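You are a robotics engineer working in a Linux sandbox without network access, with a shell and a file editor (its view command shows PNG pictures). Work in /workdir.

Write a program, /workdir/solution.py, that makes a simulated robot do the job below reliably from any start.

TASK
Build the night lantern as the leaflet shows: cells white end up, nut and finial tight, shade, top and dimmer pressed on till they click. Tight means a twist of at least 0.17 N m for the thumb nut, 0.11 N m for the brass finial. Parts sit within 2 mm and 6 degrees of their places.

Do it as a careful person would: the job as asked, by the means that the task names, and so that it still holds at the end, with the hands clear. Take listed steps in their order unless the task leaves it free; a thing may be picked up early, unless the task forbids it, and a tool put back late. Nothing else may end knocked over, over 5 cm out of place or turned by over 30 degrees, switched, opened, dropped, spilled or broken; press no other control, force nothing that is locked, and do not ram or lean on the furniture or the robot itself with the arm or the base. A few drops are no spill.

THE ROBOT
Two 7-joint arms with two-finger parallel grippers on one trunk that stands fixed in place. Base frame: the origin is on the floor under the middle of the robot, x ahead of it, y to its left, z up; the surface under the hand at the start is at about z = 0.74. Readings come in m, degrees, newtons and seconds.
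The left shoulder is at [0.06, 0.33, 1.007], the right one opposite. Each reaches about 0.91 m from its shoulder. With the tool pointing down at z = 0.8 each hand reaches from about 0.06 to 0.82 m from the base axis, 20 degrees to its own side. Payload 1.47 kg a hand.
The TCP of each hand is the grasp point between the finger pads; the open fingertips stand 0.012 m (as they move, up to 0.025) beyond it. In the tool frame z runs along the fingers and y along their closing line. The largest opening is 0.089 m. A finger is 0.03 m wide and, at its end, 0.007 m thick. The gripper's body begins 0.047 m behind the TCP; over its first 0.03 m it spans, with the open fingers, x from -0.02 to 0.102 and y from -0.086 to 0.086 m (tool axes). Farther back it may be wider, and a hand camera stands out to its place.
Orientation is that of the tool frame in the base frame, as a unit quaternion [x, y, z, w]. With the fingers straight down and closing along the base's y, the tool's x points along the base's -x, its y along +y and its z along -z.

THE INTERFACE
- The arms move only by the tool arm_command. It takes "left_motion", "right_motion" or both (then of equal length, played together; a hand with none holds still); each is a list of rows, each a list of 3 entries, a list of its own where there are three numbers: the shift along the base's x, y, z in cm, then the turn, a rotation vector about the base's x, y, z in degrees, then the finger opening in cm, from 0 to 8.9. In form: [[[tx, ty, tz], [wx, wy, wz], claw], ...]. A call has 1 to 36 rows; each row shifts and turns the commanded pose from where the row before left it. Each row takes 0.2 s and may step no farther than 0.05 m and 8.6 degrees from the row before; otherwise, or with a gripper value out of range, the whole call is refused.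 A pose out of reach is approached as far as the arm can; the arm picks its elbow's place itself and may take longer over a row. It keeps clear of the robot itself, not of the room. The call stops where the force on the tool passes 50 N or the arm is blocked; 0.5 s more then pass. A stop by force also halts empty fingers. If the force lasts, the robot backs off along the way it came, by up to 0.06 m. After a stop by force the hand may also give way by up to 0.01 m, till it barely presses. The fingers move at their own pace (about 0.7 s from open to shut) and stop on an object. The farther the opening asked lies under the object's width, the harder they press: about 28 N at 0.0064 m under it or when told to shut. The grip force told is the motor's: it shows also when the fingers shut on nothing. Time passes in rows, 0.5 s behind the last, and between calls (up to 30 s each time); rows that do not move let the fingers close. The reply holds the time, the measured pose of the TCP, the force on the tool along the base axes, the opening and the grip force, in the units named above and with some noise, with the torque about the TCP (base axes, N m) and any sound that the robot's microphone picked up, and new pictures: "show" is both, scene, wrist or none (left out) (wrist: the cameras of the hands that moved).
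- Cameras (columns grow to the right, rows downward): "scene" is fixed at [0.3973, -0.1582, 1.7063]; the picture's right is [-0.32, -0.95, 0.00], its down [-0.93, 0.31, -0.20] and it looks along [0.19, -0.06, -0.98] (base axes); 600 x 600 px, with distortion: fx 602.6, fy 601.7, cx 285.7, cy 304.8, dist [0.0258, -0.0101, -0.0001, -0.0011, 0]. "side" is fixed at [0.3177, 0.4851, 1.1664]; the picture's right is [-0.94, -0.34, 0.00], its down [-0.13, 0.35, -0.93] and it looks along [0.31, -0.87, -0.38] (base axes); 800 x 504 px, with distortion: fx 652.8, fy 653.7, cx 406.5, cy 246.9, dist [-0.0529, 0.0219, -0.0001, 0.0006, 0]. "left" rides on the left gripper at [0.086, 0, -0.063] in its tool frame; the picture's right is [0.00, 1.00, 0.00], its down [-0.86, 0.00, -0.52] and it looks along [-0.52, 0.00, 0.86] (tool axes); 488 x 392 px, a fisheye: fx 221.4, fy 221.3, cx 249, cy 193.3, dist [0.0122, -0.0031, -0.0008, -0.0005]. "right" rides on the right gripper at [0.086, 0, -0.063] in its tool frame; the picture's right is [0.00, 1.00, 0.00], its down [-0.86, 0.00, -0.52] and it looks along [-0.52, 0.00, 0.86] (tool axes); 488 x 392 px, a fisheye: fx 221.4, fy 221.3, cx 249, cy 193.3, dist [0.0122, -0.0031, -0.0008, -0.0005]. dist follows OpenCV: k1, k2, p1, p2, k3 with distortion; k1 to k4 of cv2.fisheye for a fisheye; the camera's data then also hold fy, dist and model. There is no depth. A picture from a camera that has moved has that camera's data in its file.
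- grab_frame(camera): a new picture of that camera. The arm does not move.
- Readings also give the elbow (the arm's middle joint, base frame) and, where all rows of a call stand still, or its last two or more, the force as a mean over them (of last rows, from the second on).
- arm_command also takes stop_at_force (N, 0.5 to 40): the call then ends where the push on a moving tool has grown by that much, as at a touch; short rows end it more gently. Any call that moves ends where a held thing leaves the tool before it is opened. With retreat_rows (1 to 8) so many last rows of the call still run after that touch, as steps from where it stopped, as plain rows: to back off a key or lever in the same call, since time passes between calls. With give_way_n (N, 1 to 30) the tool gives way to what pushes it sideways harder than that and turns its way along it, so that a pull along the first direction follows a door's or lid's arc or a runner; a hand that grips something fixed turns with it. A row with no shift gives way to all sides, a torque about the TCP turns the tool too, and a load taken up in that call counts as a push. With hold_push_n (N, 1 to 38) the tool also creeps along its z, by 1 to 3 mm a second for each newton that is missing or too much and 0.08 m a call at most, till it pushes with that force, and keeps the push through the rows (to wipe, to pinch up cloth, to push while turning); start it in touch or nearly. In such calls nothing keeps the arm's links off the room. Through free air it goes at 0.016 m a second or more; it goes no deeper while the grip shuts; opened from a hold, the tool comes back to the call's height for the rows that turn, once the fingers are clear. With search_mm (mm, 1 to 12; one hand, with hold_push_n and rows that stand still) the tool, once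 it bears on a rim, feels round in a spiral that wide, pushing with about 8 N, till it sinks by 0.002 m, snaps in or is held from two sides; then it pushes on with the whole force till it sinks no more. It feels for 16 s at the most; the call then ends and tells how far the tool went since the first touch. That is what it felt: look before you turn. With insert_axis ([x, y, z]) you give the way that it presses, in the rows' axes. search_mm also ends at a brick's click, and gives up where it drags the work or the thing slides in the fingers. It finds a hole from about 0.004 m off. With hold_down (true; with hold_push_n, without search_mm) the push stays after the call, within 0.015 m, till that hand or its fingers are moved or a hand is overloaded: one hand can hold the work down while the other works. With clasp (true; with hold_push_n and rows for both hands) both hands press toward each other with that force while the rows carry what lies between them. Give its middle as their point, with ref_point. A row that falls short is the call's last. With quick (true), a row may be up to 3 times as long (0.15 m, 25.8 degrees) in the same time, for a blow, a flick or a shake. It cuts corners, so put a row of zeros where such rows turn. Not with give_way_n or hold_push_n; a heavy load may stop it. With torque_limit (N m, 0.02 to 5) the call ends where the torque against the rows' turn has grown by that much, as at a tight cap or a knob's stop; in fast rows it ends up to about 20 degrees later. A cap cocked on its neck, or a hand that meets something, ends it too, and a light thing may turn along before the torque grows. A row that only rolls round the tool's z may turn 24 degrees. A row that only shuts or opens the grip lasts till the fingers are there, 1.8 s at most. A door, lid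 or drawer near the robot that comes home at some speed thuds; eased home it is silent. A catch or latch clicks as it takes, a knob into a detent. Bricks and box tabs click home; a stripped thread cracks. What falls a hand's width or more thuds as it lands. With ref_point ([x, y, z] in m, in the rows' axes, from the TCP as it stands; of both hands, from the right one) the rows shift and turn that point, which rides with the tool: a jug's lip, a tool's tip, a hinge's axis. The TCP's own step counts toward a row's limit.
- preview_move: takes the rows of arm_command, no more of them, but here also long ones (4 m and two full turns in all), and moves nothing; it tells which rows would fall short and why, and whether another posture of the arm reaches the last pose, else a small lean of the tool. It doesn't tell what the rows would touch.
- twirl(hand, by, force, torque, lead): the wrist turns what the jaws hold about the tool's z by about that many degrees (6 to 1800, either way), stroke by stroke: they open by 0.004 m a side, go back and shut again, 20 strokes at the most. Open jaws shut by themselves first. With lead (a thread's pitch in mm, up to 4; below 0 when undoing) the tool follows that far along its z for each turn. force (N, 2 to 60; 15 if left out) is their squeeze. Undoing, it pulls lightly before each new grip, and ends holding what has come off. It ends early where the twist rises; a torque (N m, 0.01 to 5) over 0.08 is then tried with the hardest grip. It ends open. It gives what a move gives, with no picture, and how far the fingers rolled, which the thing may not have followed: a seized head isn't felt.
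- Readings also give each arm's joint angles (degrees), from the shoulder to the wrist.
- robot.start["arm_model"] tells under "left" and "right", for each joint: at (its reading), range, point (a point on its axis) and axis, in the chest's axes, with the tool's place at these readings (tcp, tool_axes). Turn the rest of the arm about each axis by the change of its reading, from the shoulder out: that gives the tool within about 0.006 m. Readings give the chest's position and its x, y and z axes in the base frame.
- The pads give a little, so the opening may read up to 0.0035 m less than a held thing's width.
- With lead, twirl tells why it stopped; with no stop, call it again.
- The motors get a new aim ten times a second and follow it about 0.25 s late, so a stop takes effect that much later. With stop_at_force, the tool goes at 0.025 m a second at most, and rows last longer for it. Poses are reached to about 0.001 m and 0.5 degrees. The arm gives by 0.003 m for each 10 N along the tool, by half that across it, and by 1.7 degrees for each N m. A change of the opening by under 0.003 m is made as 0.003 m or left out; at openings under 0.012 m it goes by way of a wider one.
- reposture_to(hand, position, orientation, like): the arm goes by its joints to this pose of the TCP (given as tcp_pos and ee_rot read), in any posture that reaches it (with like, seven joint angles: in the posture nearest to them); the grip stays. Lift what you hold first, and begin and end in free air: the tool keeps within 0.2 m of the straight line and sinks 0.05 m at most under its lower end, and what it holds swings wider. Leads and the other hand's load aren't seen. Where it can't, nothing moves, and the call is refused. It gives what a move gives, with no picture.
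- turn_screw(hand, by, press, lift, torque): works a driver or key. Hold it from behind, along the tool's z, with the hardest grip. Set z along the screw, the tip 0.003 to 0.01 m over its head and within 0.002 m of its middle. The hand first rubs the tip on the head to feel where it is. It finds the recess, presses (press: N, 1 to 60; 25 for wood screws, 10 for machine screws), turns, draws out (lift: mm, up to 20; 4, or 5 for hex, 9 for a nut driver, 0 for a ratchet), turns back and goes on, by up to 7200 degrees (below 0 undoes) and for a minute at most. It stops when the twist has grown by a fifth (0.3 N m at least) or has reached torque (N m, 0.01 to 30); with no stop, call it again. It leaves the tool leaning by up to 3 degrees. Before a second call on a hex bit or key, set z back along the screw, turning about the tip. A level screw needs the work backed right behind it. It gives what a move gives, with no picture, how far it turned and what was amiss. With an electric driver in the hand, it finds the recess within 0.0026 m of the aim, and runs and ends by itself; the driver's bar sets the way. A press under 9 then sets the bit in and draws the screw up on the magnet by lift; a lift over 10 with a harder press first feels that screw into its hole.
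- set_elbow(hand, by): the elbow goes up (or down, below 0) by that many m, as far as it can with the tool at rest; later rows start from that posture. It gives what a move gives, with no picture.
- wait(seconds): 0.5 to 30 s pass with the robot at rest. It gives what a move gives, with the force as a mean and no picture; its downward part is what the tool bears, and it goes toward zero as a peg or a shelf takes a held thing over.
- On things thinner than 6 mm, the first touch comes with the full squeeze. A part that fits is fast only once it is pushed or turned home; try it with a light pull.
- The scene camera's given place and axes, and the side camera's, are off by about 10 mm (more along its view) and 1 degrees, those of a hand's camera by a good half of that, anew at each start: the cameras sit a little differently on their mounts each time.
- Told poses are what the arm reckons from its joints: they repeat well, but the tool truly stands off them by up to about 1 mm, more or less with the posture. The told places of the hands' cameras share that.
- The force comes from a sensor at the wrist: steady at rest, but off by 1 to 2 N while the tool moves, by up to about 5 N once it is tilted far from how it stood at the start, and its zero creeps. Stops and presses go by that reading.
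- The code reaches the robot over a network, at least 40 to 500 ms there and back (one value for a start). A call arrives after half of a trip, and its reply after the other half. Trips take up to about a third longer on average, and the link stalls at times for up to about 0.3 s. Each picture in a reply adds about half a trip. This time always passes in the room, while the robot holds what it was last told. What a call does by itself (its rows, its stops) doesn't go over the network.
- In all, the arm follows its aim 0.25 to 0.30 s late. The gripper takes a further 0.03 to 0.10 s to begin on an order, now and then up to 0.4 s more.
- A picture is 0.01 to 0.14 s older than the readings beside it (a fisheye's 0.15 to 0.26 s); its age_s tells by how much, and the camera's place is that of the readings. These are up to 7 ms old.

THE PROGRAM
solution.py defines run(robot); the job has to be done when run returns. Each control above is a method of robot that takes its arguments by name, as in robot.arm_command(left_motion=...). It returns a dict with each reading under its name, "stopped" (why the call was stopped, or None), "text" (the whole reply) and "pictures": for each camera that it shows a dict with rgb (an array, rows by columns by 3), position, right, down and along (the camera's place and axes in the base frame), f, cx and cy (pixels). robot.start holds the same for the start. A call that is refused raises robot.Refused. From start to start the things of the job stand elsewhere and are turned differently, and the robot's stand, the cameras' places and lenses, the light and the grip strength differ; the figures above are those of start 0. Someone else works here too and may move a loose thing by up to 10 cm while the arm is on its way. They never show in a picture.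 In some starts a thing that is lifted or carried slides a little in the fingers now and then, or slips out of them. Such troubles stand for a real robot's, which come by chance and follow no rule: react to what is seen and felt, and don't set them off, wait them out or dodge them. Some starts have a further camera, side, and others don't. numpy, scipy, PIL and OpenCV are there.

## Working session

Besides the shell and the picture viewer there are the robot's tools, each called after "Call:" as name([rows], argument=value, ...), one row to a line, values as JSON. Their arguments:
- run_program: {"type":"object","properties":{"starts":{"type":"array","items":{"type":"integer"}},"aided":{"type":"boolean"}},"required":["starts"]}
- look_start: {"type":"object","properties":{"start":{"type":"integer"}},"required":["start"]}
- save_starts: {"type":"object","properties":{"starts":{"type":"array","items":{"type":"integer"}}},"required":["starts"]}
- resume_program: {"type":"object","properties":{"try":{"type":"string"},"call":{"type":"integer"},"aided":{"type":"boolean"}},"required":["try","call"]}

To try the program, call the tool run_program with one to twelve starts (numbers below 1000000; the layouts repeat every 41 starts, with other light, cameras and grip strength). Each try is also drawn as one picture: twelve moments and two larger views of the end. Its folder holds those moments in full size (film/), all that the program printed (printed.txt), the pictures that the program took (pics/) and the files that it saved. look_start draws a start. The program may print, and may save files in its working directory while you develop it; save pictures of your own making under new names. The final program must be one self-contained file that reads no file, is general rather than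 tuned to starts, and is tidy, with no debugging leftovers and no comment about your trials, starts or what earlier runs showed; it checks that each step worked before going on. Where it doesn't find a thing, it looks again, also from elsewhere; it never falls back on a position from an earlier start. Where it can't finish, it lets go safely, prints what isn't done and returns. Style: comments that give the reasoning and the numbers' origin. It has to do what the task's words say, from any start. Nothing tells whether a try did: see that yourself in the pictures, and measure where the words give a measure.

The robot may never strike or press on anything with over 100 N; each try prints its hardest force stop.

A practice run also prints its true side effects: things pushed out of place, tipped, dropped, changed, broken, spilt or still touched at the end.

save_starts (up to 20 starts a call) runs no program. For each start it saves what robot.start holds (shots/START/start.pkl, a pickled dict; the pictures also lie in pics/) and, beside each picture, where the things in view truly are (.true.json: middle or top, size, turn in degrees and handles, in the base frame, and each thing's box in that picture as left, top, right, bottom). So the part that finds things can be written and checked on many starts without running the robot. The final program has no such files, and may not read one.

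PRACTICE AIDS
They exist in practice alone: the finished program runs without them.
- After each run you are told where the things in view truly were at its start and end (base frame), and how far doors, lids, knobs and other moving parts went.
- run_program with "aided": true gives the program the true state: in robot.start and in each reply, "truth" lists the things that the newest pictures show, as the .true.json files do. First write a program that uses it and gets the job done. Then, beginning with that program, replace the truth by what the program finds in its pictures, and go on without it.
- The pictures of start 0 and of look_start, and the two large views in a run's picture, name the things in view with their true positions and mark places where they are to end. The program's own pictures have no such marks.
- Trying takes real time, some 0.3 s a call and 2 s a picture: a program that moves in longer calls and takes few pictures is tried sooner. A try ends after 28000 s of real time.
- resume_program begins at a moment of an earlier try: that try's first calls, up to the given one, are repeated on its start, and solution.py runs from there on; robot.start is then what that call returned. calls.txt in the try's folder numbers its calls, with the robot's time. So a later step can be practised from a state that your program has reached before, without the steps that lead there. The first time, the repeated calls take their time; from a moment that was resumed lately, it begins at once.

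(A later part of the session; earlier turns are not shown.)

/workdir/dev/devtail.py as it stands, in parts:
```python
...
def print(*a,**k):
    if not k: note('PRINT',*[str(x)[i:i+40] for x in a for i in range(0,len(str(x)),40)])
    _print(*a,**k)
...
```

```bash
cd /workdir; cat dev/fake.py; cat dev/replay.py; cat /tmp/ed.py /tmp/pics.py; ls runs; ls runs/021* | head -50
```

```text
"""kinematic stand-in for the robot: tests planning and logic only"""
import sys; sys.path.insert(0,'/workdir/dev')
import lib
from lib import *
import time,copy
def base_clutter():
    try: return pickle.load(open('/tmp/clutter.pkl','rb'))
    except Exception:
        s,st,views,mount=load_views('/workdir/runs/016_start16',8); T=things_of(truth(s))
        for slack in(0.02,0.008,0,0): calibrate(views,T,slack)
        room=Room(); room.chart(views); room.explain(T); r=(room.clutter,room.front,room.wall,origin(s)); pickle.dump(r,open('/tmp/clutter.pkl','wb')); return r
def origin(s):
    T={t['name']:t['centre'] for t in truth(s)}
    return np.array(T['anchor winch'][:2]) if 'anchor winch' in T else np.array(T['foremast'][:2])-[0.1,0]
class Fake:
    class Refused(Exception): pass
    def __init__(self,s):
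        self.start=start(s); self.s=s; self.state={k:v for k,v in self.start.items() if k!='pictures'}; self.t=0; self.log=[]; self.turned=0; self.last={'time_s':0}
    def reply(self,stopped=None,text=''):
        self.log.append(0); self.last={'time_s':self.t}; return dict(self.state,stopped=stopped,text=text,heard=text,right_moment=0,pictures=self.start['pictures'])
    def set(self,h,q,p,R):
        self.state.update({h+'_tcp_pos':p,h+'_ee_rot':Rotation.from_matrix(R).as_quat(),h+'_joint angles':q})
    def reposture_to(self,hand,position,orientation,like):
        self.t+=1.5+np.abs(np.array(like)-self.state[hand+'_joint angles']).max()/70
        self.set(hand,np.array(like),np.array(position),Rotation.from_quat(orientation).as_matrix()); return self.reply()
    def arm_command(self,right_motion,show=None,stop_at_force=None,hold_push_n=None,torque_limit=None,search_mm=None):
        arm=self.b.arm; p,R,q=arm.position.copy(),arm.axes,arm.joints; stopped=None; text=''
        assert 1<=len(right_motion)<=36
        for sh,w,c in right_motion:
            assert np.linalg.norm(sh)<=5 and (np.linalg.norm(w)<=8.6 or np.linalg.norm(w)<=24 and not any(sh)) and 0<=c<=8.9001
            p=p+np.array(sh)/100; R=turn(np.radians(w))@R; self.t+=max(0.2,np.linalg.norm(sh)/2.5 if stop_at_force else 0)
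            if arm.load is not None:
                f=FITS[arm.load.name]; under=p+R@arm.load.position; on=arm.load.name!='foot' and np.linalg.norm((under-self.b.scout.foot.position)[:2])<0.05
                floor=TABLE_Z+(f.seat+{'press':0.0014,'screw':0.006}.get(f.finish,0) if on else 0)
                if stop_at_force and sh[2]<0 and under[2]<floor: p[2]+=floor-under[2]; stopped='touch'
                if sh[2]>0 and f.finish=='screw' and on: p[2]-=sh[2]/100; self.turned=165; self.state['right_contact_force']=[0,0,-4]
                else: self.state['right_contact_force']=[0,0,0]
                if torque_limit:
                    if abs(sum(np.linalg.norm(x[1]) for x in right_motion)-165)<1: self.turned=0
                    self.turned+=np.linalg.norm(w)
                    if self.turned>2160+(70 if torque_limit>0.12 else 0): stopped='torque'
                if hold_push_n and hold_push_n>=18: text='snap'
            q=arm.model.follow(q,p,R,2)[-1]
            if not arm.model.within(q,3) and not 28<q[3]<166 or np.linalg.norm(arm.model.forward(q)[2]-p)>0.002: print('   SHORT',q,p)
            if stopped: break
        self.t+=0.8; self.set('right',q,p,R)
        if c>0: self.state['right_gripper_width']=c/100
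        elif arm.load is None:
            tip=p+R[:,2]*0.022; near=[t for t in self.b.room.things if np.linalg.norm((t.position-tip)[:2])<0.03 and (t not in self.b.scout.lantern or len(self.b.scout.lantern)==1)]
            self.state['right_gripper_width']=FITS[near[0].name if near else self.b.to_do[0]].width
        return self.reply(stopped,text)
def fake_survey(self,names,spread=1.0):
    if self.lantern: print('   resurvey'); self.tour(spread); return
    s=self.arm.robot.s; clutter,front,wall,o=base_clutter(); d=origin(s)-o
    self.room.clutter=cv2.warpAffine(clutter,np.float32([[1,0,round(d[1]/0.002)],[0,1,round(d[0]/0.002)]]),clutter.shape[::-1],flags=cv2.INTER_NEAREST,borderMode=cv2.BORDER_REPLICATE)
    self.room.maps={}; self.room.front,self.room.wall=front+d[0],true_wall(s)+0.003
    T=things_of(truth(s)); self.room.things=T; self.lantern=[t for t in T if t.name=='foot']; self.tour(spread); self.measure_foot()
def fake_measure(self,views=(),fit_camera=False):
    for side in sorted((210,330,90),key=self.arm.wrist_turn): self.overhead(self.foot.position+UP*0.047,side)
Scout.survey=fake_survey; Scout.measure_foot=fake_measure
lib.coat_share=lambda *a: 0; lib.snap=lambda *a,**k: 0.3; lib.refine=lambda *a,**k: 0.3
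_bare=Scout.is_bare; Scout.is_bare=lambda self,spot,radius,side: bool(self.overhead(spot+UP*0.04,side))
Arm.view_in=lambda self,reply: View(reply['pictures'][self.hand],self.mount,(self.position,self.axes,self.opening)) if 'arm_model' in reply and 'stopped' not in reply or not self.robot.log else 1
_over=Scout.overhead
def over(self,point,side):
    v=_over(self,point,side); eye=self.arm.position+self.arm.axes@CAMERA; off=np.linalg.norm((eye-point)[:2])
    if off>0.02: events.append(f'oblique {off*1e3:.0f}')
    return v
Scout.overhead=over
def note(*a):
    if a[0]=='grip' and (a[3] or a[1]=='foot'): events.append(f'{a[1]} lean {a[3]}')
    if a[0]=='stroke': strokes.append(round(a[1]))
lib.note=note
def trial(s):
    global events,strokes
    events=[];strokes=[]; rb=Fake(s); t0=time.process_time(); b=rb.b=Builder(rb)
    try: b.build(); b.withdraw()
    except Trouble as e: print('   END',e)
    print(s,'left',b.to_do,'calls',len(rb.log),'t',round(rb.t),'cpu',round(time.process_time()-t0,1),'strokes',len(strokes),events,flush=True)
if __name__=='__main__':
    for s in sys.argv[1:]: trial(int(s))
"""replay a logged try through a given solution file, up to call n; gives its namespace and builder"""
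import sys,pickle,os; sys.path.insert(0,'/workdir/dev')
from common import *
class Stop(BaseException): pass
class Replay:
    class Refused(Exception): pass
    def __init__(self,run,n):
        self.start,self.rec=pickle.load(open(f'/workdir/runs/{run}/log.pkl','rb')); self.n=n; self.i=0; self.truth=self.start.get('truth'); self.log=[]
    def __getattr__(self,name):
        def call(**kw):
            if self.i>=self.n: raise Stop()
            n,k,r=self.rec[self.i]; self.i+=1
            if n!=name: print('DIVERGED at',self.i,n,name); raise Stop()
            if isinstance(r,str): raise self.Refused(r)
            if r.get('truth'): self.truth=r['truth']
            return r
        return call
def replay(run,n,sol,hook=None):
    G={}; exec(compile(open(sol).read(),sol,'exec'),G); G['note']=lambda *a: None; G['print']=print
    rb=Replay(run,n); b=G['Builder'](rb)
    if hook: hook(G,b)
    try: b.build()
    except Stop: pass
    return G,b
def room_picture(room):
    h=room.heights(0); im=cv2.applyColorMap(np.uint8(np.clip(h/0.28,0,1)**0.5*255),cv2.COLORMAP_VIRIDIS)
    im[:,int((room.wall-room.Y[0])/room.CELL)]=(0,0,255)
    return im[::-1,::-1].copy()
def sub(f,a,b,n=1):
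    f='/workdir/'+f; s=open(f).read(); assert a in s,(f,a); open(f,'w').write(s.replace(a,b,n))
def cut(f,a,b,new):
    f='/workdir/'+f; s=open(f).read(); i=s.index(a); j=s.index(b,i) if b else len(s); open(f,'w').write(s[:i]+new+s[j:])
import sys; sys.path.insert(0,'/workdir/dev')
from common import *
# pics.py RUN call,call,... [cols]
st,log=pickle.load(open(f'/workdir/runs/{sys.argv[1]}/log.pkl','rb'))
ims=[];lab=[]
for c in sys.argv[2].split(','):
    a,_,b=c.partition('-')
    for i in range(int(a),int(b or a)+1):
        r=log[i-1][2]
        if not isinstance(r,str) and r.get('pictures'):
            im=r['pictures']['right']['rgb'][:,:,::-1]; ims.append(((im/255.)**0.6*255).astype(np.uint8)); lab.append(str(i))
sheet(ims,'/workdir/view/a.png',int(sys.argv[3]) if len(sys.argv)>3 else 3,float(sys.argv[4]) if len(sys.argv)>4 else 1.0,labels=lab)
003_start0
004_start10
004_start19
004_start26
005_start16
006_start16
007_start19
008_start19
009_start19
010_start11
010_start16
010_start18
011_start18
012_start18
013_start18
014_start17
014_start2
014_start6
014_start8
015_start13
015_start14
015_start20
015_start24
015_start25
015_start27
015_start28
016_start11
016_start16
017_start11
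017_start17
017_start2
017_start6
018_start11
019_start16
019_start18
020_start22
020_start5
021_start1
021_start15
021_start17
021_start21
021_start25
021_start5
021_start6
021_start8
022_start21
023_start21
runs/021_start1:
calls.txt
film
film.png
log.pkl
notes.txt
pics
printed.txt
solution.py
tags.pkl

runs/021_start15:
calls.txt
film
film.png
log.pkl
notes.txt
pics
printed.txt
solution.py
tags.pkl

runs/021_start17:
calls.txt
film
film.png
log.pkl
notes.txt
pics
printed.txt
solution.py
tags.pkl

runs/021_start21:
calls.txt
film
film.png
log.pkl
notes.txt
pics
printed.txt
solution.py
tags.pkl

runs/021_start25:
calls.txt
film
film.png
log.pkl
notes.txt
```

```bash
cd /workdir; cat solution.py | head -80; cat /tmp/o3.py; cat /tmp/tq.py; cat dev/showlog.py
```

```text
import numpy as np
from scipy.spatial.transform import Rotation as Rot
def run(robot):
    r=robot.start
    yaw=lambda r: np.degrees(np.arctan2(*Rot.from_quat(r['right_ee_rot']).as_matrix()[[1,0],0]))
    y0=yaw(r)
    def show(t,r): print(t,round((y0-yaw(r)+90)%360-90,1),r['right_moment'],r['right_contact_force'],r['right_gripper_width'],round(r['right_tcp_pos'][2]*1e3,1),r.get('stopped'),r.get('heard'))
    show('start',r)
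    still=[[0,0,0],[0,0,0],0]
    r=robot.arm_command(right_motion=[still]*4,hold_push_n=2); show('push',r)
    for i in range(34):
        r=robot.arm_command(right_motion=[[[0,0,0],[0,0,-3],0],still],hold_push_n=2); show(i,r)
        if r['right_moment'][2]<-0.33 or r['right_moment'][2]>0.33: break
    for i in range(2):
        r=robot.wait(seconds=1); show('wait',r)
import sys; sys.path.insert(0,'/workdir/dev')
from replay import *
np.set_printoptions(precision=2,suppress=True,linewidth=200)
def hook(G,b):
    old=G['best_rest']
    def br(name,spot,views,others,axis):
        print('spot',spot*1e3)
        for tilt in(0,180):
            for reach in(10,20):
                p=G['resting'](name,spot,tilt,0); c=G['snap'](p,views,G['slides'](reach*1e-3),others); c=G['refine'](p,views,G['ON_TABLE_TURNING'],others)
                print(tilt,reach,p.middle*1e3,round(c,2),round(G['coat_share'](p,views,others),2))
        return old(name,spot,views,others,axis)
    G['best_rest']=br
G,b=replay('021_start21',433,'/tmp/sol_021.py',hook)
import pickle,sys,glob,numpy as np
from scipy.spatial.transform import Rotation as Rot
for run in sorted(glob.glob('/workdir/runs/'+sys.argv[1]+'*')):
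    st,log=pickle.load(open(run+'/log.pkl','rb'))
    for i,(n,kw,r) in enumerate(log):
        if kw.get('torque_limit',0)>0.12:
            yaw=lambda r: round(np.degrees(np.arctan2(*Rot.from_quat(r['right_ee_rot']).as_matrix()[[1,0],0])),1)
            print(run[-8:],i+1,round(kw['torque_limit'],3),[(x[2]['right_moment'][2],round(x[2]['right_gripper_width']*1e3,1)) for x in log[i-6:i+3] if not isinstance(x[2],str)], yaw(log[i-1][2]),yaw(r))
            if len(sys.argv)>2: print('    ',r['stopped'])
import pickle,sys,numpy as np
from scipy.spatial.transform import Rotation as Rot
np.set_printoptions(precision=2,suppress=True,linewidth=220,sign=' ')
st,log=pickle.load(open(f'/workdir/runs/{sys.argv[1]}/log.pkl','rb'))
a,b=int(sys.argv[2]),int(sys.argv[3]); h=sys.argv[4] if len(sys.argv)>4 else 'right'
prev=st
for i,(n,kw,r) in enumerate(log,1):
    if isinstance(r,str) or 'time_s' not in r:
        if a<=i<=b: print(i,n,r if isinstance(r,str) else '')
        continue
    if a<=i<=b:
        p=np.array(r[h+'_tcp_pos'])*1e3; d=p-np.array(prev[h+'_tcp_pos'])*1e3
        dr=(Rot.from_quat(r[h+'_ee_rot'])*Rot.from_quat(prev[h+'_ee_rot']).inv()).as_rotvec(degrees=True)
        if n=='arm_command' and h+'_motion' in kw:
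            m=kw[h+'_motion']; s=np.sum([x[0] for x in m],0)*10.; w=np.sum([x[1] for x in m],0)*1.
            print(i,'rows',len(m),'ask',s,w,'got',d,dr,'at',p,np.array(r[h+'_contact_force']),{k:v for k,v in kw.items() if 'motion' not in k} or '',(r['stopped'] or '')[:20])
        elif n=='reposture_to': print(i,n,'err',p-np.array(kw['position'])*1e3,'at',p,r[h+'_joint angles'])
        else: print(i,n,kw,'got',d,dr,'at',p)
    prev=r
```

```bash
cd /workdir; cat runs/022_start21/printed.txt | cut -c1-200; echo; cat runs/023_start21/printed.txt | cut -c1-200; python3 /tmp/tq.py 021 v | cut -c1-330
```

```text
start 0.0 [0.1, 0.07, 0.01] [-0.6, -0.9, -0.2] 0.0231 850.0 stopped in row 5 (right hand): the torque grew by the amount asked; the commanded pose is now the measured one None
push -0.2 [0.05, 0.2, 0.08] [-7.6, -1.6, 13.7] 0.0231 849.9 None None
0 2.3 [0.08, 0.21, 0.25] [-7.4, -1.7, 13.8] 0.0231 849.7 None None
1 5.1 [0.08, 0.3, 0.26] [-7.0, -1.5, 13.9] 0.0235 849.6 None None
2 8.2 [0.05, 0.19, 0.23] [-7.8, -1.5, 13.5] 0.0235 849.4 None None
3 11.4 [0.05, 0.24, 0.22] [-7.0, -2.0, 13.4] 0.0241 848.5 None None
4 14.4 [0.06, 0.25, 0.1] [-6.5, -1.7, 12.7] 0.0245 847.8 None None
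5 17.6 [0.06, 0.21, 0.1] [-7.3, -1.6, 13.4] 0.0245 847.7 None None
6 20.3 [0.08, 0.26, 0.1] [-7.0, -1.5, 13.7] 0.0241 847.7 None None
7 23.6 [0.04, 0.27, 0.1] [-6.8, -1.3, 14.1] 0.0241 847.7 None None
8 26.6 [0.09, 0.41, 0.11] [-5.9, -1.5, 13.9] 0.0241 847.6 None None
9 29.3 [-0.01, 0.27, 0.13] [-6.8, -1.1, 13.7] 0.0241 847.6 None None
10 32.4 [0.04, 0.3, 0.15] [-6.6, -1.2, 13.9] 0.0241 847.6 None None
11 35.3 [0.04, 0.27, 0.17] [-7.1, -1.1, 13.8] 0.0241 847.6 None None
12 38.4 [0.04, 0.24, 0.14] [-7.2, -1.2, 13.9] 0.0241 847.6 None None
13 41.3 [0.06, 0.24, 0.16] [-6.8, -1.2, 14.0] 0.0241 847.6 None None
14 44.3 [0.05, 0.24, 0.15] [-6.6, -0.9, 14.4] 0.0241 847.5 None None
15 47.2 [0.02, 0.25, 0.18] [-6.3, -0.9, 14.0] 0.0241 847.7 None None
16 50.3 [-0.02, 0.28, 0.2] [-6.1, -0.8, 13.6] 0.0241 847.7 None None
17 53.3 [0.09, 0.29, 0.2] [-3.5, -1.6, 12.9] 0.0241 847.7 None None
18 56.2 [0.03, 0.28, 0.26] [-3.4, -1.6, 12.7] 0.0241 847.7 None None
19 59.3 [0.08, 0.38, 0.23] [-3.9, -1.6, 14.2] 0.0241 847.7 None None
20 62.2 [0.09, 0.33, 0.3] [-4.5, -1.4, 14.7] 0.0241 847.7 None None
21 65.2 [0.12, 0.31, 0.23] [-3.9, -1.5, 13.2] 0.0245 847.6 None None
22 68.3 [0.04, 0.18, 0.25] [-4.3, -1.7, 12.9] 0.0245 847.6 None None
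23 71.3 [-0.04, 0.15, 0.3] [-3.9, -1.3, 12.8] 0.0245 847.6 None None
24 74.0 [0.11, 0.31, 0.29] [-4.4, -1.5, 14.6] 0.0245 847.6 None None
25 77.1 [0.05, 0.35, 0.32] [-3.7, -1.1, 14.5] 0.0245 847.6 None None
26 79.9 [0.04, 0.28, 0.3] [-4.2, -0.9, 13.8] 0.0245 847.6 None None
27 83.1 [0.11, 0.37, 0.3] [-3.8, -1.5, 14.0] 0.0245 847.5 None None
28 86.1 [0.06, 0.29, 0.25] [-4.2, -1.1, 14.5] 0.0245 847.5 None None
29 89.5 [-0.03, 0.16, 0.18] [-4.9, -0.8, 14.7] 0.0245 847.5 None None
30 92.5 [-0.04, 0.13, 0.2] [-1.9, -0.7, 13.6] 0.0245 847.5 None None
31 95.2 [0.04, 0.14, 0.24] [-1.0, -1.0, 13.3] 0.0248 847.1 None None
wait 95.4 [0.06, 0.13, 0.19] [-1.1, -0.9, 13.4] 0.0248 847.1 None None
wait 95.4 [0.07, 0.14, 0.16] [-1.0, -0.9, 13.3] 0.0248 847.1 None None
wait 95.4 [0.05, 0.16, 0.17] [-0.9, -0.9, 13.2] 0.0248 847.1 None None

start 0.0 [0.1, 0.07, 0.01] [-0.6, -0.9, -0.2] 0.0231 850.0 stopped in row 5 (right hand): the torque grew by the amount asked; the commanded pose is now the measured one None
push -0.2 [0.07, 0.05, 0.03] [0.2, -0.9, 1.4] 0.0231 850.0 None None
0 2.3 [0.15, -0.06, 0.21] [-1.3, -1.3, 2.9] 0.0231 850.0 None None
1 5.4 [0.1, 0.01, 0.23] [-1.0, -0.6, 2.8] 0.0231 849.9 None None
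2 8.2 [0.14, 0.1, 0.27] [0.1, -0.9, 1.7] 0.0231 849.9 None None
3 11.2 [0.06, -0.02, 0.31] [-0.8, -1.2, 2.8] 0.0235 849.9 None None
4 14.2 [0.05, 0.06, 0.35] [-0.9, -0.9, 2.8] 0.0235 849.9 None None
wait 14.7 [0.03, -0.01, 0.17] [-0.5, -0.6, 2.7] 0.0235 849.9 None None
wait 14.7 [0.07, 0.04, 0.12] [0.7, -0.4, 2.4] 0.0235 849.9 None None
1_start1 262 0.255 [(-0.01, 23.1), (-0.02, 31.3), (-0.02, 31.3), (-0.02, 31.6), (-0.02, 31.6), (-0.04, 23.1), (-0.13, 23.1), (-0.02, 31.6), (-0.02, 31.6)] 117.8 65.6
     stopped in row 19 (right hand): the torque grew by the amount asked; the commanded pose is now the measured one
1_start1 399 0.165 [(-0.1, 24.8), (-0.02, 32.8), (-0.02, 32.8), (-0.02, 32.8), (-0.03, 32.8), (-0.03, 24.8), (-0.05, 24.8), (-0.03, 32.8), (-0.02, 32.8)] 141.8 128.0
     stopped in row 6 (right hand): the torque grew by the amount asked; the commanded pose is now the measured one
_start17 278 0.255 [(-0.03, 23.1), (0.0, 31.4), (0.0, 31.4), (-0.01, 31.4), (0.0, 31.4), (0.0, 23.1), (-0.05, 23.1), (0.01, 31.4), (0.0, 31.7)] 159.1 98.2
     stopped in row 21 (right hand): the torque grew by the amount asked; the commanded pose is now the measured one
_start17 428 0.165 [(-0.06, 24.8), (0.01, 32.3), (0.0, 32.3), (-0.01, 32.3), (-0.01, 32.3), (0.0, 24.8), (-0.07, 24.4), (0.0, 33.3), (0.0, 33.3)] 161.1 128.9
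     stopped in row 12 (right hand): the torque grew by the amount asked; the commanded pose is now the measured one
_start21 276 0.255 [(0.03, 23.1), (0.01, 31.3), (0.01, 31.3), (0.01, 31.3), (0.01, 31.3), (0.01, 23.1), (0.01, 23.1), (0.01, 31.6), (0.0, 31.6)] 117.2 105.4
     stopped in row 5 (right hand): the torque grew by the amount asked; the commanded pose is now the measured one
_start21 689 0.165 [(-0.07, 24.8), (-0.01, 32.6), (0.0, 32.6), (-0.02, 32.6), (-0.02, 32.6), (-0.01, 24.8), (-0.09, 24.5), (-0.02, 33.3), (-0.01, 33.3)] 160.0 129.8
     stopped in row 12 (right hand): the torque grew by the amount asked; the commanded pose is now the measured one
_start25 306 0.255 [(0.01, 23.1), (0.0, 31.7), (0.0, 31.7), (0.0, 31.7), (0.0, 31.7), (0.01, 23.1), (-0.11, 23.1), (0.0, 31.7), (-0.01, 31.7)] 133.6 62.8
     stopped in row 26 (right hand): the torque grew by the amount asked; the commanded pose is now the measured one
_start25 444 0.165 [(-0.08, 24.9), (0.0, 32.8), (0.0, 32.8), (0.0, 32.8), (0.0, 32.8), (-0.01, 24.9), (-0.08, 24.9), (0.0, 32.8), (-0.01, 32.8)] 104.8 71.7
     stopped in row 12 (right hand): the torque grew by the amount asked; the commanded pose is now the measured one
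1_start5 249 0.255 [(-0.01, 24.9), (0.01, 32.8), (0.01, 32.8), (0.0, 32.8), (0.0, 32.8), (0.0, 24.9), (-0.12, 23.1), (0.01, 32.3), (0.0, 32.3)] 128.7 109.6
     stopped in row 8 (right hand): the torque grew by the amount asked; the commanded pose is now the measured one
1_start5 385 0.165 [(-0.07, 24.9), (0.0, 33.7), (0.0, 33.7), (0.0, 33.7), (0.0, 33.7), (0.0, 24.9), (0.0, 24.4), (0.0, 24.4), (0.0, 24.4)] 141.5 139.0
     stopped in row 3 (right hand): the torque grew by the amount asked; the commanded pose is now the measured one
1_start6 327 0.255 [(-0.02, 23.2), (-0.01, 31.2), (-0.01, 31.2), (-0.01, 31.5), (0.0, 31.2), (0.01, 23.2), (-0.04, 23.2), (-0.01, 31.5), (-0.01, 31.5)] 142.7 78.0
     stopped in row 23 (right hand): the torque grew by the amount asked; the commanded pose is now the measured one
1_start6 463 0.165 [(-0.09, 24.9), (-0.01, 32.9), (-0.01, 32.9), (0.0, 32.9), (-0.01, 32.9), (0.0, 24.9), (-0.08, 24.9), (-0.01, 33.3), (-0.02, 33.3)] 143.4 118.2
     stopped in row 10 (right hand): the torque grew by the amount asked; the commanded pose is now the measured one
```

```bash
cd /workdir; cat runs/021_start1/notes.txt | cut -c1-160 | sed -n 1,200p
```

```text
24 56 foot seen [0.46, 0.39, 0.39]
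24 56 foot [ 567.85 -216.05  740.  ] -12.36
24 56 survey 12 12 [ 0.52 -3.35 -9.37 -5.48 -7.1  -0.95]
24 56 MOUNT cell
27 65 sight cell [-0.15  0.12] 0.53
30 73 grip cell -150 0 14.5
33 81 sight foot [-0.09  0.51] 0.43
35 85 in hand 1.21 [0.24, 0.22]
37 92 peck 0 0 [ 0.26 -0.12 -4.62] [ 0.   0.  -0.2]
38 94 lowered 1.18 [ 0.1 -0.1  0.2]
41 97 inspect cell -0.11 0.33
41 97 MOUNT cell
45 102 sight cell [0.28 0.6 ] 0.45
48 109 grip cell 75 0 14.5
51 116 sight foot [-0.23 -0.77] 0.37
54 120 in hand -0.79 [0.29, 0.3]
57 128 peck 0 0 [ 0.24  0.15 -4.51] [-0.1 -0.1  0. ]
58 130 lowered -0.2 [0.  0.2 0.7]
61 133 inspect cell 0.46 0.27
61 133 MOUNT cell
64 143 sight cell [ 0.66 -0.3 ] 0.39
67 150 grip cell 165 0 14.5
70 156 sight foot [0.41 0.19] 0.37
73 160 in hand 0.55 [0.32, 0.32]
76 168 peck 0 0 [ 0.11 -0.04 -4.42] [-0.2  0.   0. ]
77 170 lowered -0.22 [0.  0.2 0.9]
80 174 inspect cell -0.96 0.26
80 174 MOUNT barrel
83 178 sight barrel [ 0.36 -0.71] 0.41
86 186 grip barrel -45 0 53.2
89 191 sight foot [0.1  0.02] 0.37
92 194 in hand 0.12 [0.39, 0.4]
94 201 peck 0 0 [-0.18 -0.24 -4.7 ] [ 0.3  0.1 -0.2]
95 203 lowered -0.4 [0.1 0.1 0.4]
98 206 inspect barrel -0.33 0.38
98 206 MOUNT dimmer
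102 212 sight dimmer [-0.05 -0.29] 0.24
105 219 grip dimmer -45 0 16.3
108 223 sight foot [-0.1  -0.32] 0.31
112 228 in hand -0.93 [0.16, 0.16]
114 234 peck 0 0 [-0.03  0.26 -4.7 ] [0.2 0.2 0.8]
115 236 press 12 0.71 [-5.3  0.6 12.5] 0
116 238 press 18 0.04 [-7.7  0.9 16.9] 1
119 242 MOUNT collar
123 250 sight collar [ 0.43 -0.86] 0.41
127 260 grip collar 30 35 60.0
130 264 bare 1313 0
131 265 in hand -0.26 [0.39, 0.38]
136 275 set down collar 34.91 0.15 -0.4
141 282 sight collar [0.35 0.34] 0.38
144 289 grip collar 30 0 60.0
148 296 sight foot [-0.06  0.31] 0.42
148 296 guide [-0.07  0.62] [-0.07  0.62] 0.31
151 300 in hand -0.82 [0.4, 0.4]
153 306 peck 0 0 [-0.14  0.08 -5.1 ] [ 0.5  0.  -0.1]
154 309 lowered 0.2 [ 0.3  0.  -0.3]
157 313 inspect collar 1.38 0.4
157 313 MOUNT plate
160 319 sight plate [ 0.06 -0.  ] 0.42
163 327 grip plate 45 15 53.6
166 331 bare 1125 0
167 332 in hand -1.45 [0.3, 0.3]
171 340 set down plate 15.15 0.15 0.01
175 345 sight plate [-0.26  0.41] 0.43
178 352 grip plate 45 0 53.6
181 357 sight foot [0.1  0.68] 0.39
183 359 in hand -1.02 [0.32, 0.32]
185 364 peck 0 0 [-0.12  0.05 -4.8 ] [ 0.1 -0.1  0.1]
186 366 lowered -0.1 [ 0.3 -0.1  0.8]
189 369 inspect plate 0.1 0.34
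189 369 MOUNT nut
194 376 sight nut [-0.2   0.34] 0.31
197 382 grip nut 45 0 23.1
200 386 sight foot [-0.23 -0.16] 0.42
202 389 in hand 1.75 [0.21, 0.22]
205 395 peck 0 0 [-0.05 -0.59 -4.05] [-0.3 -2.2  4.1]
208 400 pull -0.0 82.36 [-0.1  2.6 -3.8]
213 408 grip nut 150 0 23.1
214 413 stroke 314.92 314.92 80.86 [0.02, -0.04, 0.0] None
220 422 grip nut 150 0 23.1
221 428 stroke 315.03 629.95 80.08 [-0.02, 0.08, 0.01] None
227 438 grip nut 150 0 23.1
228 442 stroke 315.27 945.23 79.21 [-0.04, 0.09, -0.01] None
234 452 grip nut 150 0 23.1
235 458 stroke 315.03 1260.26 78.13 [-0.02, -0.01, 0.01] None
241 467 grip nut 150 0 23.1
242 472 stroke 315.39 1575.65 77.36 [-0.01, 0.04, 0.01] None
248 482 grip nut 150 0 23.1
249 486 stroke 314.81 1890.46 76.38 [-0.02, 0.11, -0.01] None
255 496 grip nut 150 0 23.1
256 498 stroke 122.19 2012.64 76.51 [-0.1, 0.0, -0.01] stopped in row 7 (right hand): the torqu
261 504 grip nut 118 0 23.1
262 511 tighten 52.24 75.3 [-0.08, 0.03, -0.13] stopped in row 19 (right hand): the torq
264 513 MOUNT filter
268 518 sight filter [0.34 0.26] 0.45
271 524 grip filter 60 0 37.6
275 530 sight foot [0.16 0.48] 0.44
275 530 guide [0.74 0.07] [0.74 0.07] 0.32
278 533 in hand -0.38 [0.36, 0.36]
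280 538 peck 0 0 [ 0.02  0.23 -5.  ] [0.1 0.1 0.1]
281 540 lowered -0.4 [-0.1  0.1  0.4]
284 543 inspect filter -0.53 0.34
284 543 MOUNT shade
288 548 sight shade [0.04 0.49] 0.53
291 555 grip shade 15 0 48.8
295 560 sight foot [ 0.29 -0.43] 0.44
295 560 guide [-0.24 -0.28] [ 0.5  -0.17] 0.39
298 564 in hand -0.01 [0.38, 0.38]
301 572 peck 0 0 [ 0.24 -0.14 -3.8 ] [-1.   0.2  4.2]
302 574 press 12 1.1 [-3.2  1.1 13.1] 1
303 576 press 18 -0.3 [-6.3  1.6 17.2] 2
306 580 MOUNT top
311 588 sight top [-0.18 -0.52] 0.46
314 595 grip top -30 0 49.6
317 600 sight foot [ 0.21 -0.07] 0.39
317 600 guide [-0.04  0.13] [ 0.46 -0.03] 0.46
319 603 in hand -0.55 [0.36, 0.36]
321 607 peck 0 0 [-0.06  0.36 -5.  ] [0. 0. 0.]
322 609 press 12 -0.6 [-5.2  1.1 12.2] 3
325 613 MOUNT finial
329 619 sight finial [0.68 0.4 ] 0.49
332 625 grip finial -30 0 24.8
336 632 sight foot [-0.78  0.53] 0.49
336 632 guide [ 0.69 -0.11] [ 1.16 -0.14] 0.46
338 635 in hand -0.05 [0.25, 0.25]
341 640 peck 0 0 [-0.49 -0.04 -2.8 ] [-0.4  0.6  3. ]
345 647 pull 0.2 146.9 [ 1.8 -1.9 -3.7]
350 655 grip finial 150 0 24.8
351 660 stroke 315.28 315.28 145.7 [-0.02, 0.11, 0.0] None
357 669 grip finial 150 0 24.8
358 673 stroke 315.39 630.67 144.62 [-0.05, 0.04, 0.01] None
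364 683 grip finial 150 0 24.8
365 687 stroke 314.81 945.48 143.44 [0.03, -0.09, 0.0] None
371 697 grip finial 150 0 24.8
372 702 stroke 315.04 1260.51 142.57 [-0.04, 0.06, -0.01] None
378 712 grip finial 150 0 24.8
379 716 stroke 314.91 1575.43 142.0 [-0.04, 0.13, 0.0] None
385 726 grip finial 150 0 24.8
386 730 stroke 315.16 1890.59 141.02 [-0.09, 0.05, 0.0] None
392 740 grip finial 150 0 24.8
393 742 stroke 97.92 1988.51 140.95 [0.0, 0.02, -0.1] stopped in row 6 (right hand): the torqu
398 748 grip finial 142 0 24.8
399 751 tighten 13.78 140.7 [-0.02, -0.02, -0.05] stopped in row 6 (right hand): the torqu
403 757 PRINT The lantern is built.
```

```bash
cd /workdir; for r in runs/01[4-9]* runs/02[01]*; do if [ -f $r/notes.txt ]; then echo "== $r"; grep -B3 -A4 "slipped" $r/notes.txt | cut -c1-130 | head -60; fi; done | head -230
```

```text
== runs/016_start11
== runs/016_start16
== runs/017_start11
471 724 MOUNT top
475 733 sight top [-0.01  0.48] 0.51
478 740 grip top 180 0 49.0
480 743 PRINT top: the top slipped out of the fingers
483 747 sight foot [-0.33 -0.28] 0.44
483 747 guide [-0.09  0.14] [0.63 0.34] 0.47
487 753 on lantern top [ 1.   -0.02  4.03] 3.07 0.23 0.23
504 777 survey 2 2 [-0.2   1.35  1.14 -4.51 -0.41  9.72]
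== runs/017_start17
== runs/017_start2
== runs/017_start6
== runs/019_start16
== runs/019_start18
== runs/020_start22
26 60 sight cell [0.24 0.17] 0.53
29 67 grip cell -150 0 14.3
31 71 INDUCE cell [ 483.18 -407.89  740.  ]
32 75 PRINT cell: the cell slipped out of the finger s
49 99 survey 11 12 [-1.55  4.82  1.29  2.8   7.11  1.41]
53 119 sight foot [-0.01 -0.2 ] 0.39
60 128 on lantern cell [-0.52  0.64  1.93] 1.07 0.05 0.43
60 128 MOUNT cell
== runs/020_start5
27 62 sight cell [-0.04  0.27] 0.44
30 70 grip cell -150 0 14.3
32 72 INDUCE cell [455.36 -93.29 740.  ]
33 76 PRINT cell: the cell slipped out of the finger s
50 99 survey 11 12 [ -0.71   2.75   4.81  -2.01   7.54 -11.51]
52 115 sight foot [-0.07 -0.29] 0.42
56 122 on lantern cell [-0.    1.03 -0.98] 1.72 0.12 0.17
56 122 MOUNT cell
--
237 478 sight dimmer [ 0.17 -0.46] 0.34
240 484 grip dimmer 45 0 16.7
242 487 INDUCE dimmer [ 570.42 -323.32  740.  ]
243 490 PRINT dimmer: the dimmer slipped out of the fi ngers
260 515 survey 7 8 [ -0.71   2.75   4.81  -2.01   7.54 -11.51]
263 535 sight foot [ 0.09 -0.14] 0.36
270 552 on lantern dimmer [-4.22 -1.79 -0.04] 1.7 0.08 0.1
270 552 MOUNT dimmer
--
282 574 sight dimmer [ 0.6  -0.21] 0.35
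285 583 grip dimmer -75 0 16.7
287 586 INDUCE dimmer [ 451.31 -220.29  740.  ]
288 590 PRINT dimmer: the dimmer slipped out of the fi ngers
305 614 survey 7 8 [ -0.71   2.75   4.81  -2.01   7.54 -11.51]
308 628 sight foot [-0.35 -0.19] 0.38
315 641 on lantern dimmer [-0.95  0.3  -1.65] 4.75 0.07 0.08
315 641 MOUNT dimmer
--
511 1122 sight nut [-0.03 -0.24] 0.28
514 1129 grip nut 180 0 24.9
517 1138 INDUCE nut [515.98 -14.37 740.  ]
518 1142 PRINT nut: the nut slipped out of the fingers
536 1172 survey 4 5 [ -0.71   2.75   4.81  -2.01   7.54 -11.51]
538 1183 sight foot [0.12 0.03] 0.42
542 1189 on lantern nut [-0.48  0.05  9.15] 1.45 0.12 0.03
542 1189 MOUNT nut
--
1068 2022 sight shade [0.67 0.23] 0.48
1071 2029 grip shade 90 0 48.8
1075 2036 INDUCE shade [646.07 -39.39 740.  ]
1076 2040 PRINT shade: the shade slipped out of the fing ers
1093 2063 survey 2 3 [ -0.71   2.75   4.81  -2.01   7.54 -11.51]
1095 2076 sight foot [0.14 0.21] 0.45
1095 2076 guide [0.1  0.14] [0.01 0.1 ] 0.41
1100 2088 on lantern shade [-1.38 -1.44 -0.51] 1.38 0.19 0.35
--
1189 2260 sight finial [-0.6 -0.4] 0.47
1192 2267 grip finial -90 0 24.9
1194 2270 INDUCE finial [546.91 -17.02 740.  ]
1195 2274 PRINT finial: the finial slipped out of the fi ngers
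1214 2300 survey 0 1 [ -0.71   2.75   4.81  -2.01   7.54 -11.51]
1216 2308 sight foot [0.09 0.49] 0.44
1216 2308 guide [ 0.25 -0.7 ] [-0.15 -0.56] 0.48
1220 2315 on lantern finial [-3.6   2.91 -3.29] 5.77 0.18 0.0
--
1228 2331    true [635.0, 8.0, 752.0] 74 -88.0
1248 2375 sight finial [-0.32 -0.19] 0.31
1252 2390 grip finial -171 35 24.9
1253 2392 PRINT finial: the finial slipped out of the fi ngers
1275 2425 survey 0 1 [ -0.71   2.75   4.81  -2.01   7.54 -11.51]
1277 2434 sight foot [-2.33  1.94] 0.4
== runs/021_start1
== runs/021_start15
62 151 MOUNT cell
65 157 sight cell [-0.24  0.07] 0.57
68 164 grip cell -105 0 14.3
70 169 PRINT cell: the cell slipped out of the finger s
88 199 survey 10 11 [ 1.93  2.71 -2.85 -2.77 -1.17  1.14]
88 199 MOUNT cell
96 224 examine cell [ 594.42 -204.13  747.2 ] 90.0 -29.73 0.27
99 233 sight cell [ 0.15 -0.17] 0.3
--
138 316 MOUNT cell
141 320 sight cell [ 0.63 -0.45] 0.39
144 328 grip cell 15 0 14.3
145 329 PRINT cell: the cell slipped out of the finger s
163 358 survey 9 10 [ 1.93  2.71 -2.85 -2.77 -1.17  1.14]
163 358 MOUNT cell
171 384 examine cell [570.19 -45.57 747.2 ] 90.0 -149.59 0.24
175 398 sight cell [ 0.72 -0.31] 0.31
--
278 610 MOUNT collar
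281 616 sight collar [-0.17  0.73] 0.48
284 624 grip collar 75 0 60.1
286 626 PRINT collar: the collar slipped out of the fi ngers
304 654 survey 6 7 [ 1.93  2.71 -2.85 -2.77 -1.17  1.14]
304 654 MOUNT collar
312 680 examine collar [439.63  50.71 745.95] 0.0 0.0 0.02
312 680 PRINT collar: the collar is not to be seen
== runs/021_start17
== runs/021_start21
395 690 MOUNT finial
399 702 sight finial [0.77 0.59] 0.42
403 711 grip finial -90 0 24.8
404 713 PRINT finial: the finial slipped out of the fi ngers
423 738 survey 0 1 [ 4.29 -1.34  7.18 10.63 -0.13 -0.42]
423 738 MOUNT finial
432 760 examine finial [ 685.25 -321.45  754.1 ] 0.0 0.0 0.18
435 772 sight finial [ 3.01 -4.75] 0.2
== runs/021_start25
80 164 MOUNT cell
83 167 sight cell [0.38 0.1 ] 0.36
86 175 grip cell 120 0 14.3
88 181 PRINT cell: the cell slipped out of the finger s
106 205 survey 9 10 [-1.29  0.46 -9.87  1.44  2.26  7.11]
106 205 MOUNT cell
113 227 examine cell [ 721.58 -161.09  747.2 ] 90.0 83.17 0.21
117 238 sight cell [0.31 0.17] 0.25
== runs/021_start5
== runs/021_start6
77 142 bare 3443 166
79 148 bare 3428 131
81 153 bare 3431 167
82 156 PRINT cell: the foot slipped out of the finger s
107 204 foot seen [0.43, 0.35, 0.43]
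107 204 foot [ 696.69 -324.57  740.  ] 21.92
107 204 survey 12 12 [ 4.28  4.13  0.83 -7.36 12.1   3.16]
107 204 MOUNT cell
== runs/021_start8
```

```bash
cd /workdir; python3 - <<'E'
import glob,re,collections
D=collections.defaultdict(list)
for f in sorted(glob.glob('runs/0[12]*/notes.txt')):
    cur=None
    for l in open(f):
        w=l.split()
        if len(w)>3 and w[2]=='grip': cur=w[3]
        m=re.search(r'in hand (\S+) \[(\S+), (\S+)\]',l)
        if m: D[cur].append((max(float(m[2]),float(m[3])),float(m[2]),float(m[1]),f[5:16]))
for k,v in D.items():
    v.sort(); print(k,len(v),v[:6])
E
```

```text
cell 58 [(0.19, 0.19, 0.89, '017_start6/'), (0.21, 0.2, -0.13, '017_start2/'), (0.21, 0.21, -0.04, '021_start21'), (0.22, 0.21, 0.6, '021_start15'), (0.22, 0.22, -1.16, '017_start6/'), (0.22, 0.22, -0.58, '017_start6/')]
barrel 15 [(0.27, 0.26, 0.12, '021_start6/'), (0.3, 0.3, -0.36, '021_start5/'), (0.31, 0.2, 2.67, '017_start2/'), (0.31, 0.31, 0.07, '021_start21'), (0.31, 0.31, 0.36, '021_start25'), (0.31, 0.31, 0.54, '017_start11')]
dimmer 20 [(0.12, 0.12, 0.65, '021_start25'), (0.13, 0.13, -0.48, '017_start2/'), (0.13, 0.13, 0.5, '017_start11'), (0.14, 0.14, -0.64, '021_start6/'), (0.16, 0.16, -1.01, '021_start17'), (0.16, 0.16, -0.93, '021_start1/')]
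collar 17 [(0.3, 0.3, -1.06, '017_start2/'), (0.35, 0.35, -0.59, '021_start5/'), (0.35, 0.35, 0.01, '017_start11'), (0.36, 0.1, 5.27, '017_start11'), (0.36, 0.36, -0.68, '021_start17'), (0.36, 0.36, -0.56, '020_start5/')]
plate 11 [(0.25, 0.25, -1.04, '021_start6/'), (0.27, 0.27, -0.81, '021_start25'), (0.29, 0.29, -1.38, '020_start5/'), (0.29, 0.29, -0.83, '017_start2/'), (0.3, 0.29, -0.81, '017_start11'), (0.3, 0.29, -0.23, '021_start6/')]
nut 23 [(0.19, 0.18, -0.07, '020_start5/'), (0.21, 0.21, -1.05, '021_start17'), (0.21, 0.21, 0.08, '021_start6/'), (0.22, 0.21, 1.75, '021_start1/'), (0.22, 0.22, -0.6, '017_start2/'), (0.22, 0.22, -0.55, '021_start25')]
filter 9 [(0.27, 0.27, -0.72, '021_start25'), (0.27, 0.27, 0.04, '017_start2/'), (0.29, 0.29, -0.14, '021_start5/'), (0.3, 0.28, 0.16, '021_start6/'), (0.3, 0.3, -0.86, '021_start21'), (0.31, 0.31, 0.21, '017_start11')]
shade 12 [(0.32, 0.16, 4.75, '021_start21'), (0.33, 0.33, -0.84, '017_start2/'), (0.36, 0.36, -0.55, '017_start2/'), (0.37, 0.37, -0.28, '020_start5/'), (0.38, 0.38, -0.9, '021_start17'), (0.38, 0.38, -0.01, '021_start1/')]
top 11 [(0.23, 0.23, -0.41, '021_start6/'), (0.24, 0.24, -0.06, '017_start11'), (0.26, 0.25, -0.24, '021_start17'), (0.27, 0.27, -0.44, '021_start25'), (0.29, 0.29, -0.39, '021_start5/'), (0.29, 0.29, 0.64, '021_start21')]
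finial 18 [(0.02, -0.02, -0.2, '021_start21'), (0.03, 0.0, 0.25, '021_start21'), (0.2, 0.06, 1.14, '021_start25'), (0.22, 0.22, 0.06, '017_start11'), (0.24, 0.24, 0.2, '020_start5/'), (0.25, 0.25, -0.7, '021_start21')]
foot 2 [(0.31, 0.31, -0.07, '017_start6/'), (0.35, 0.35, -0.33, '021_start25')]
```

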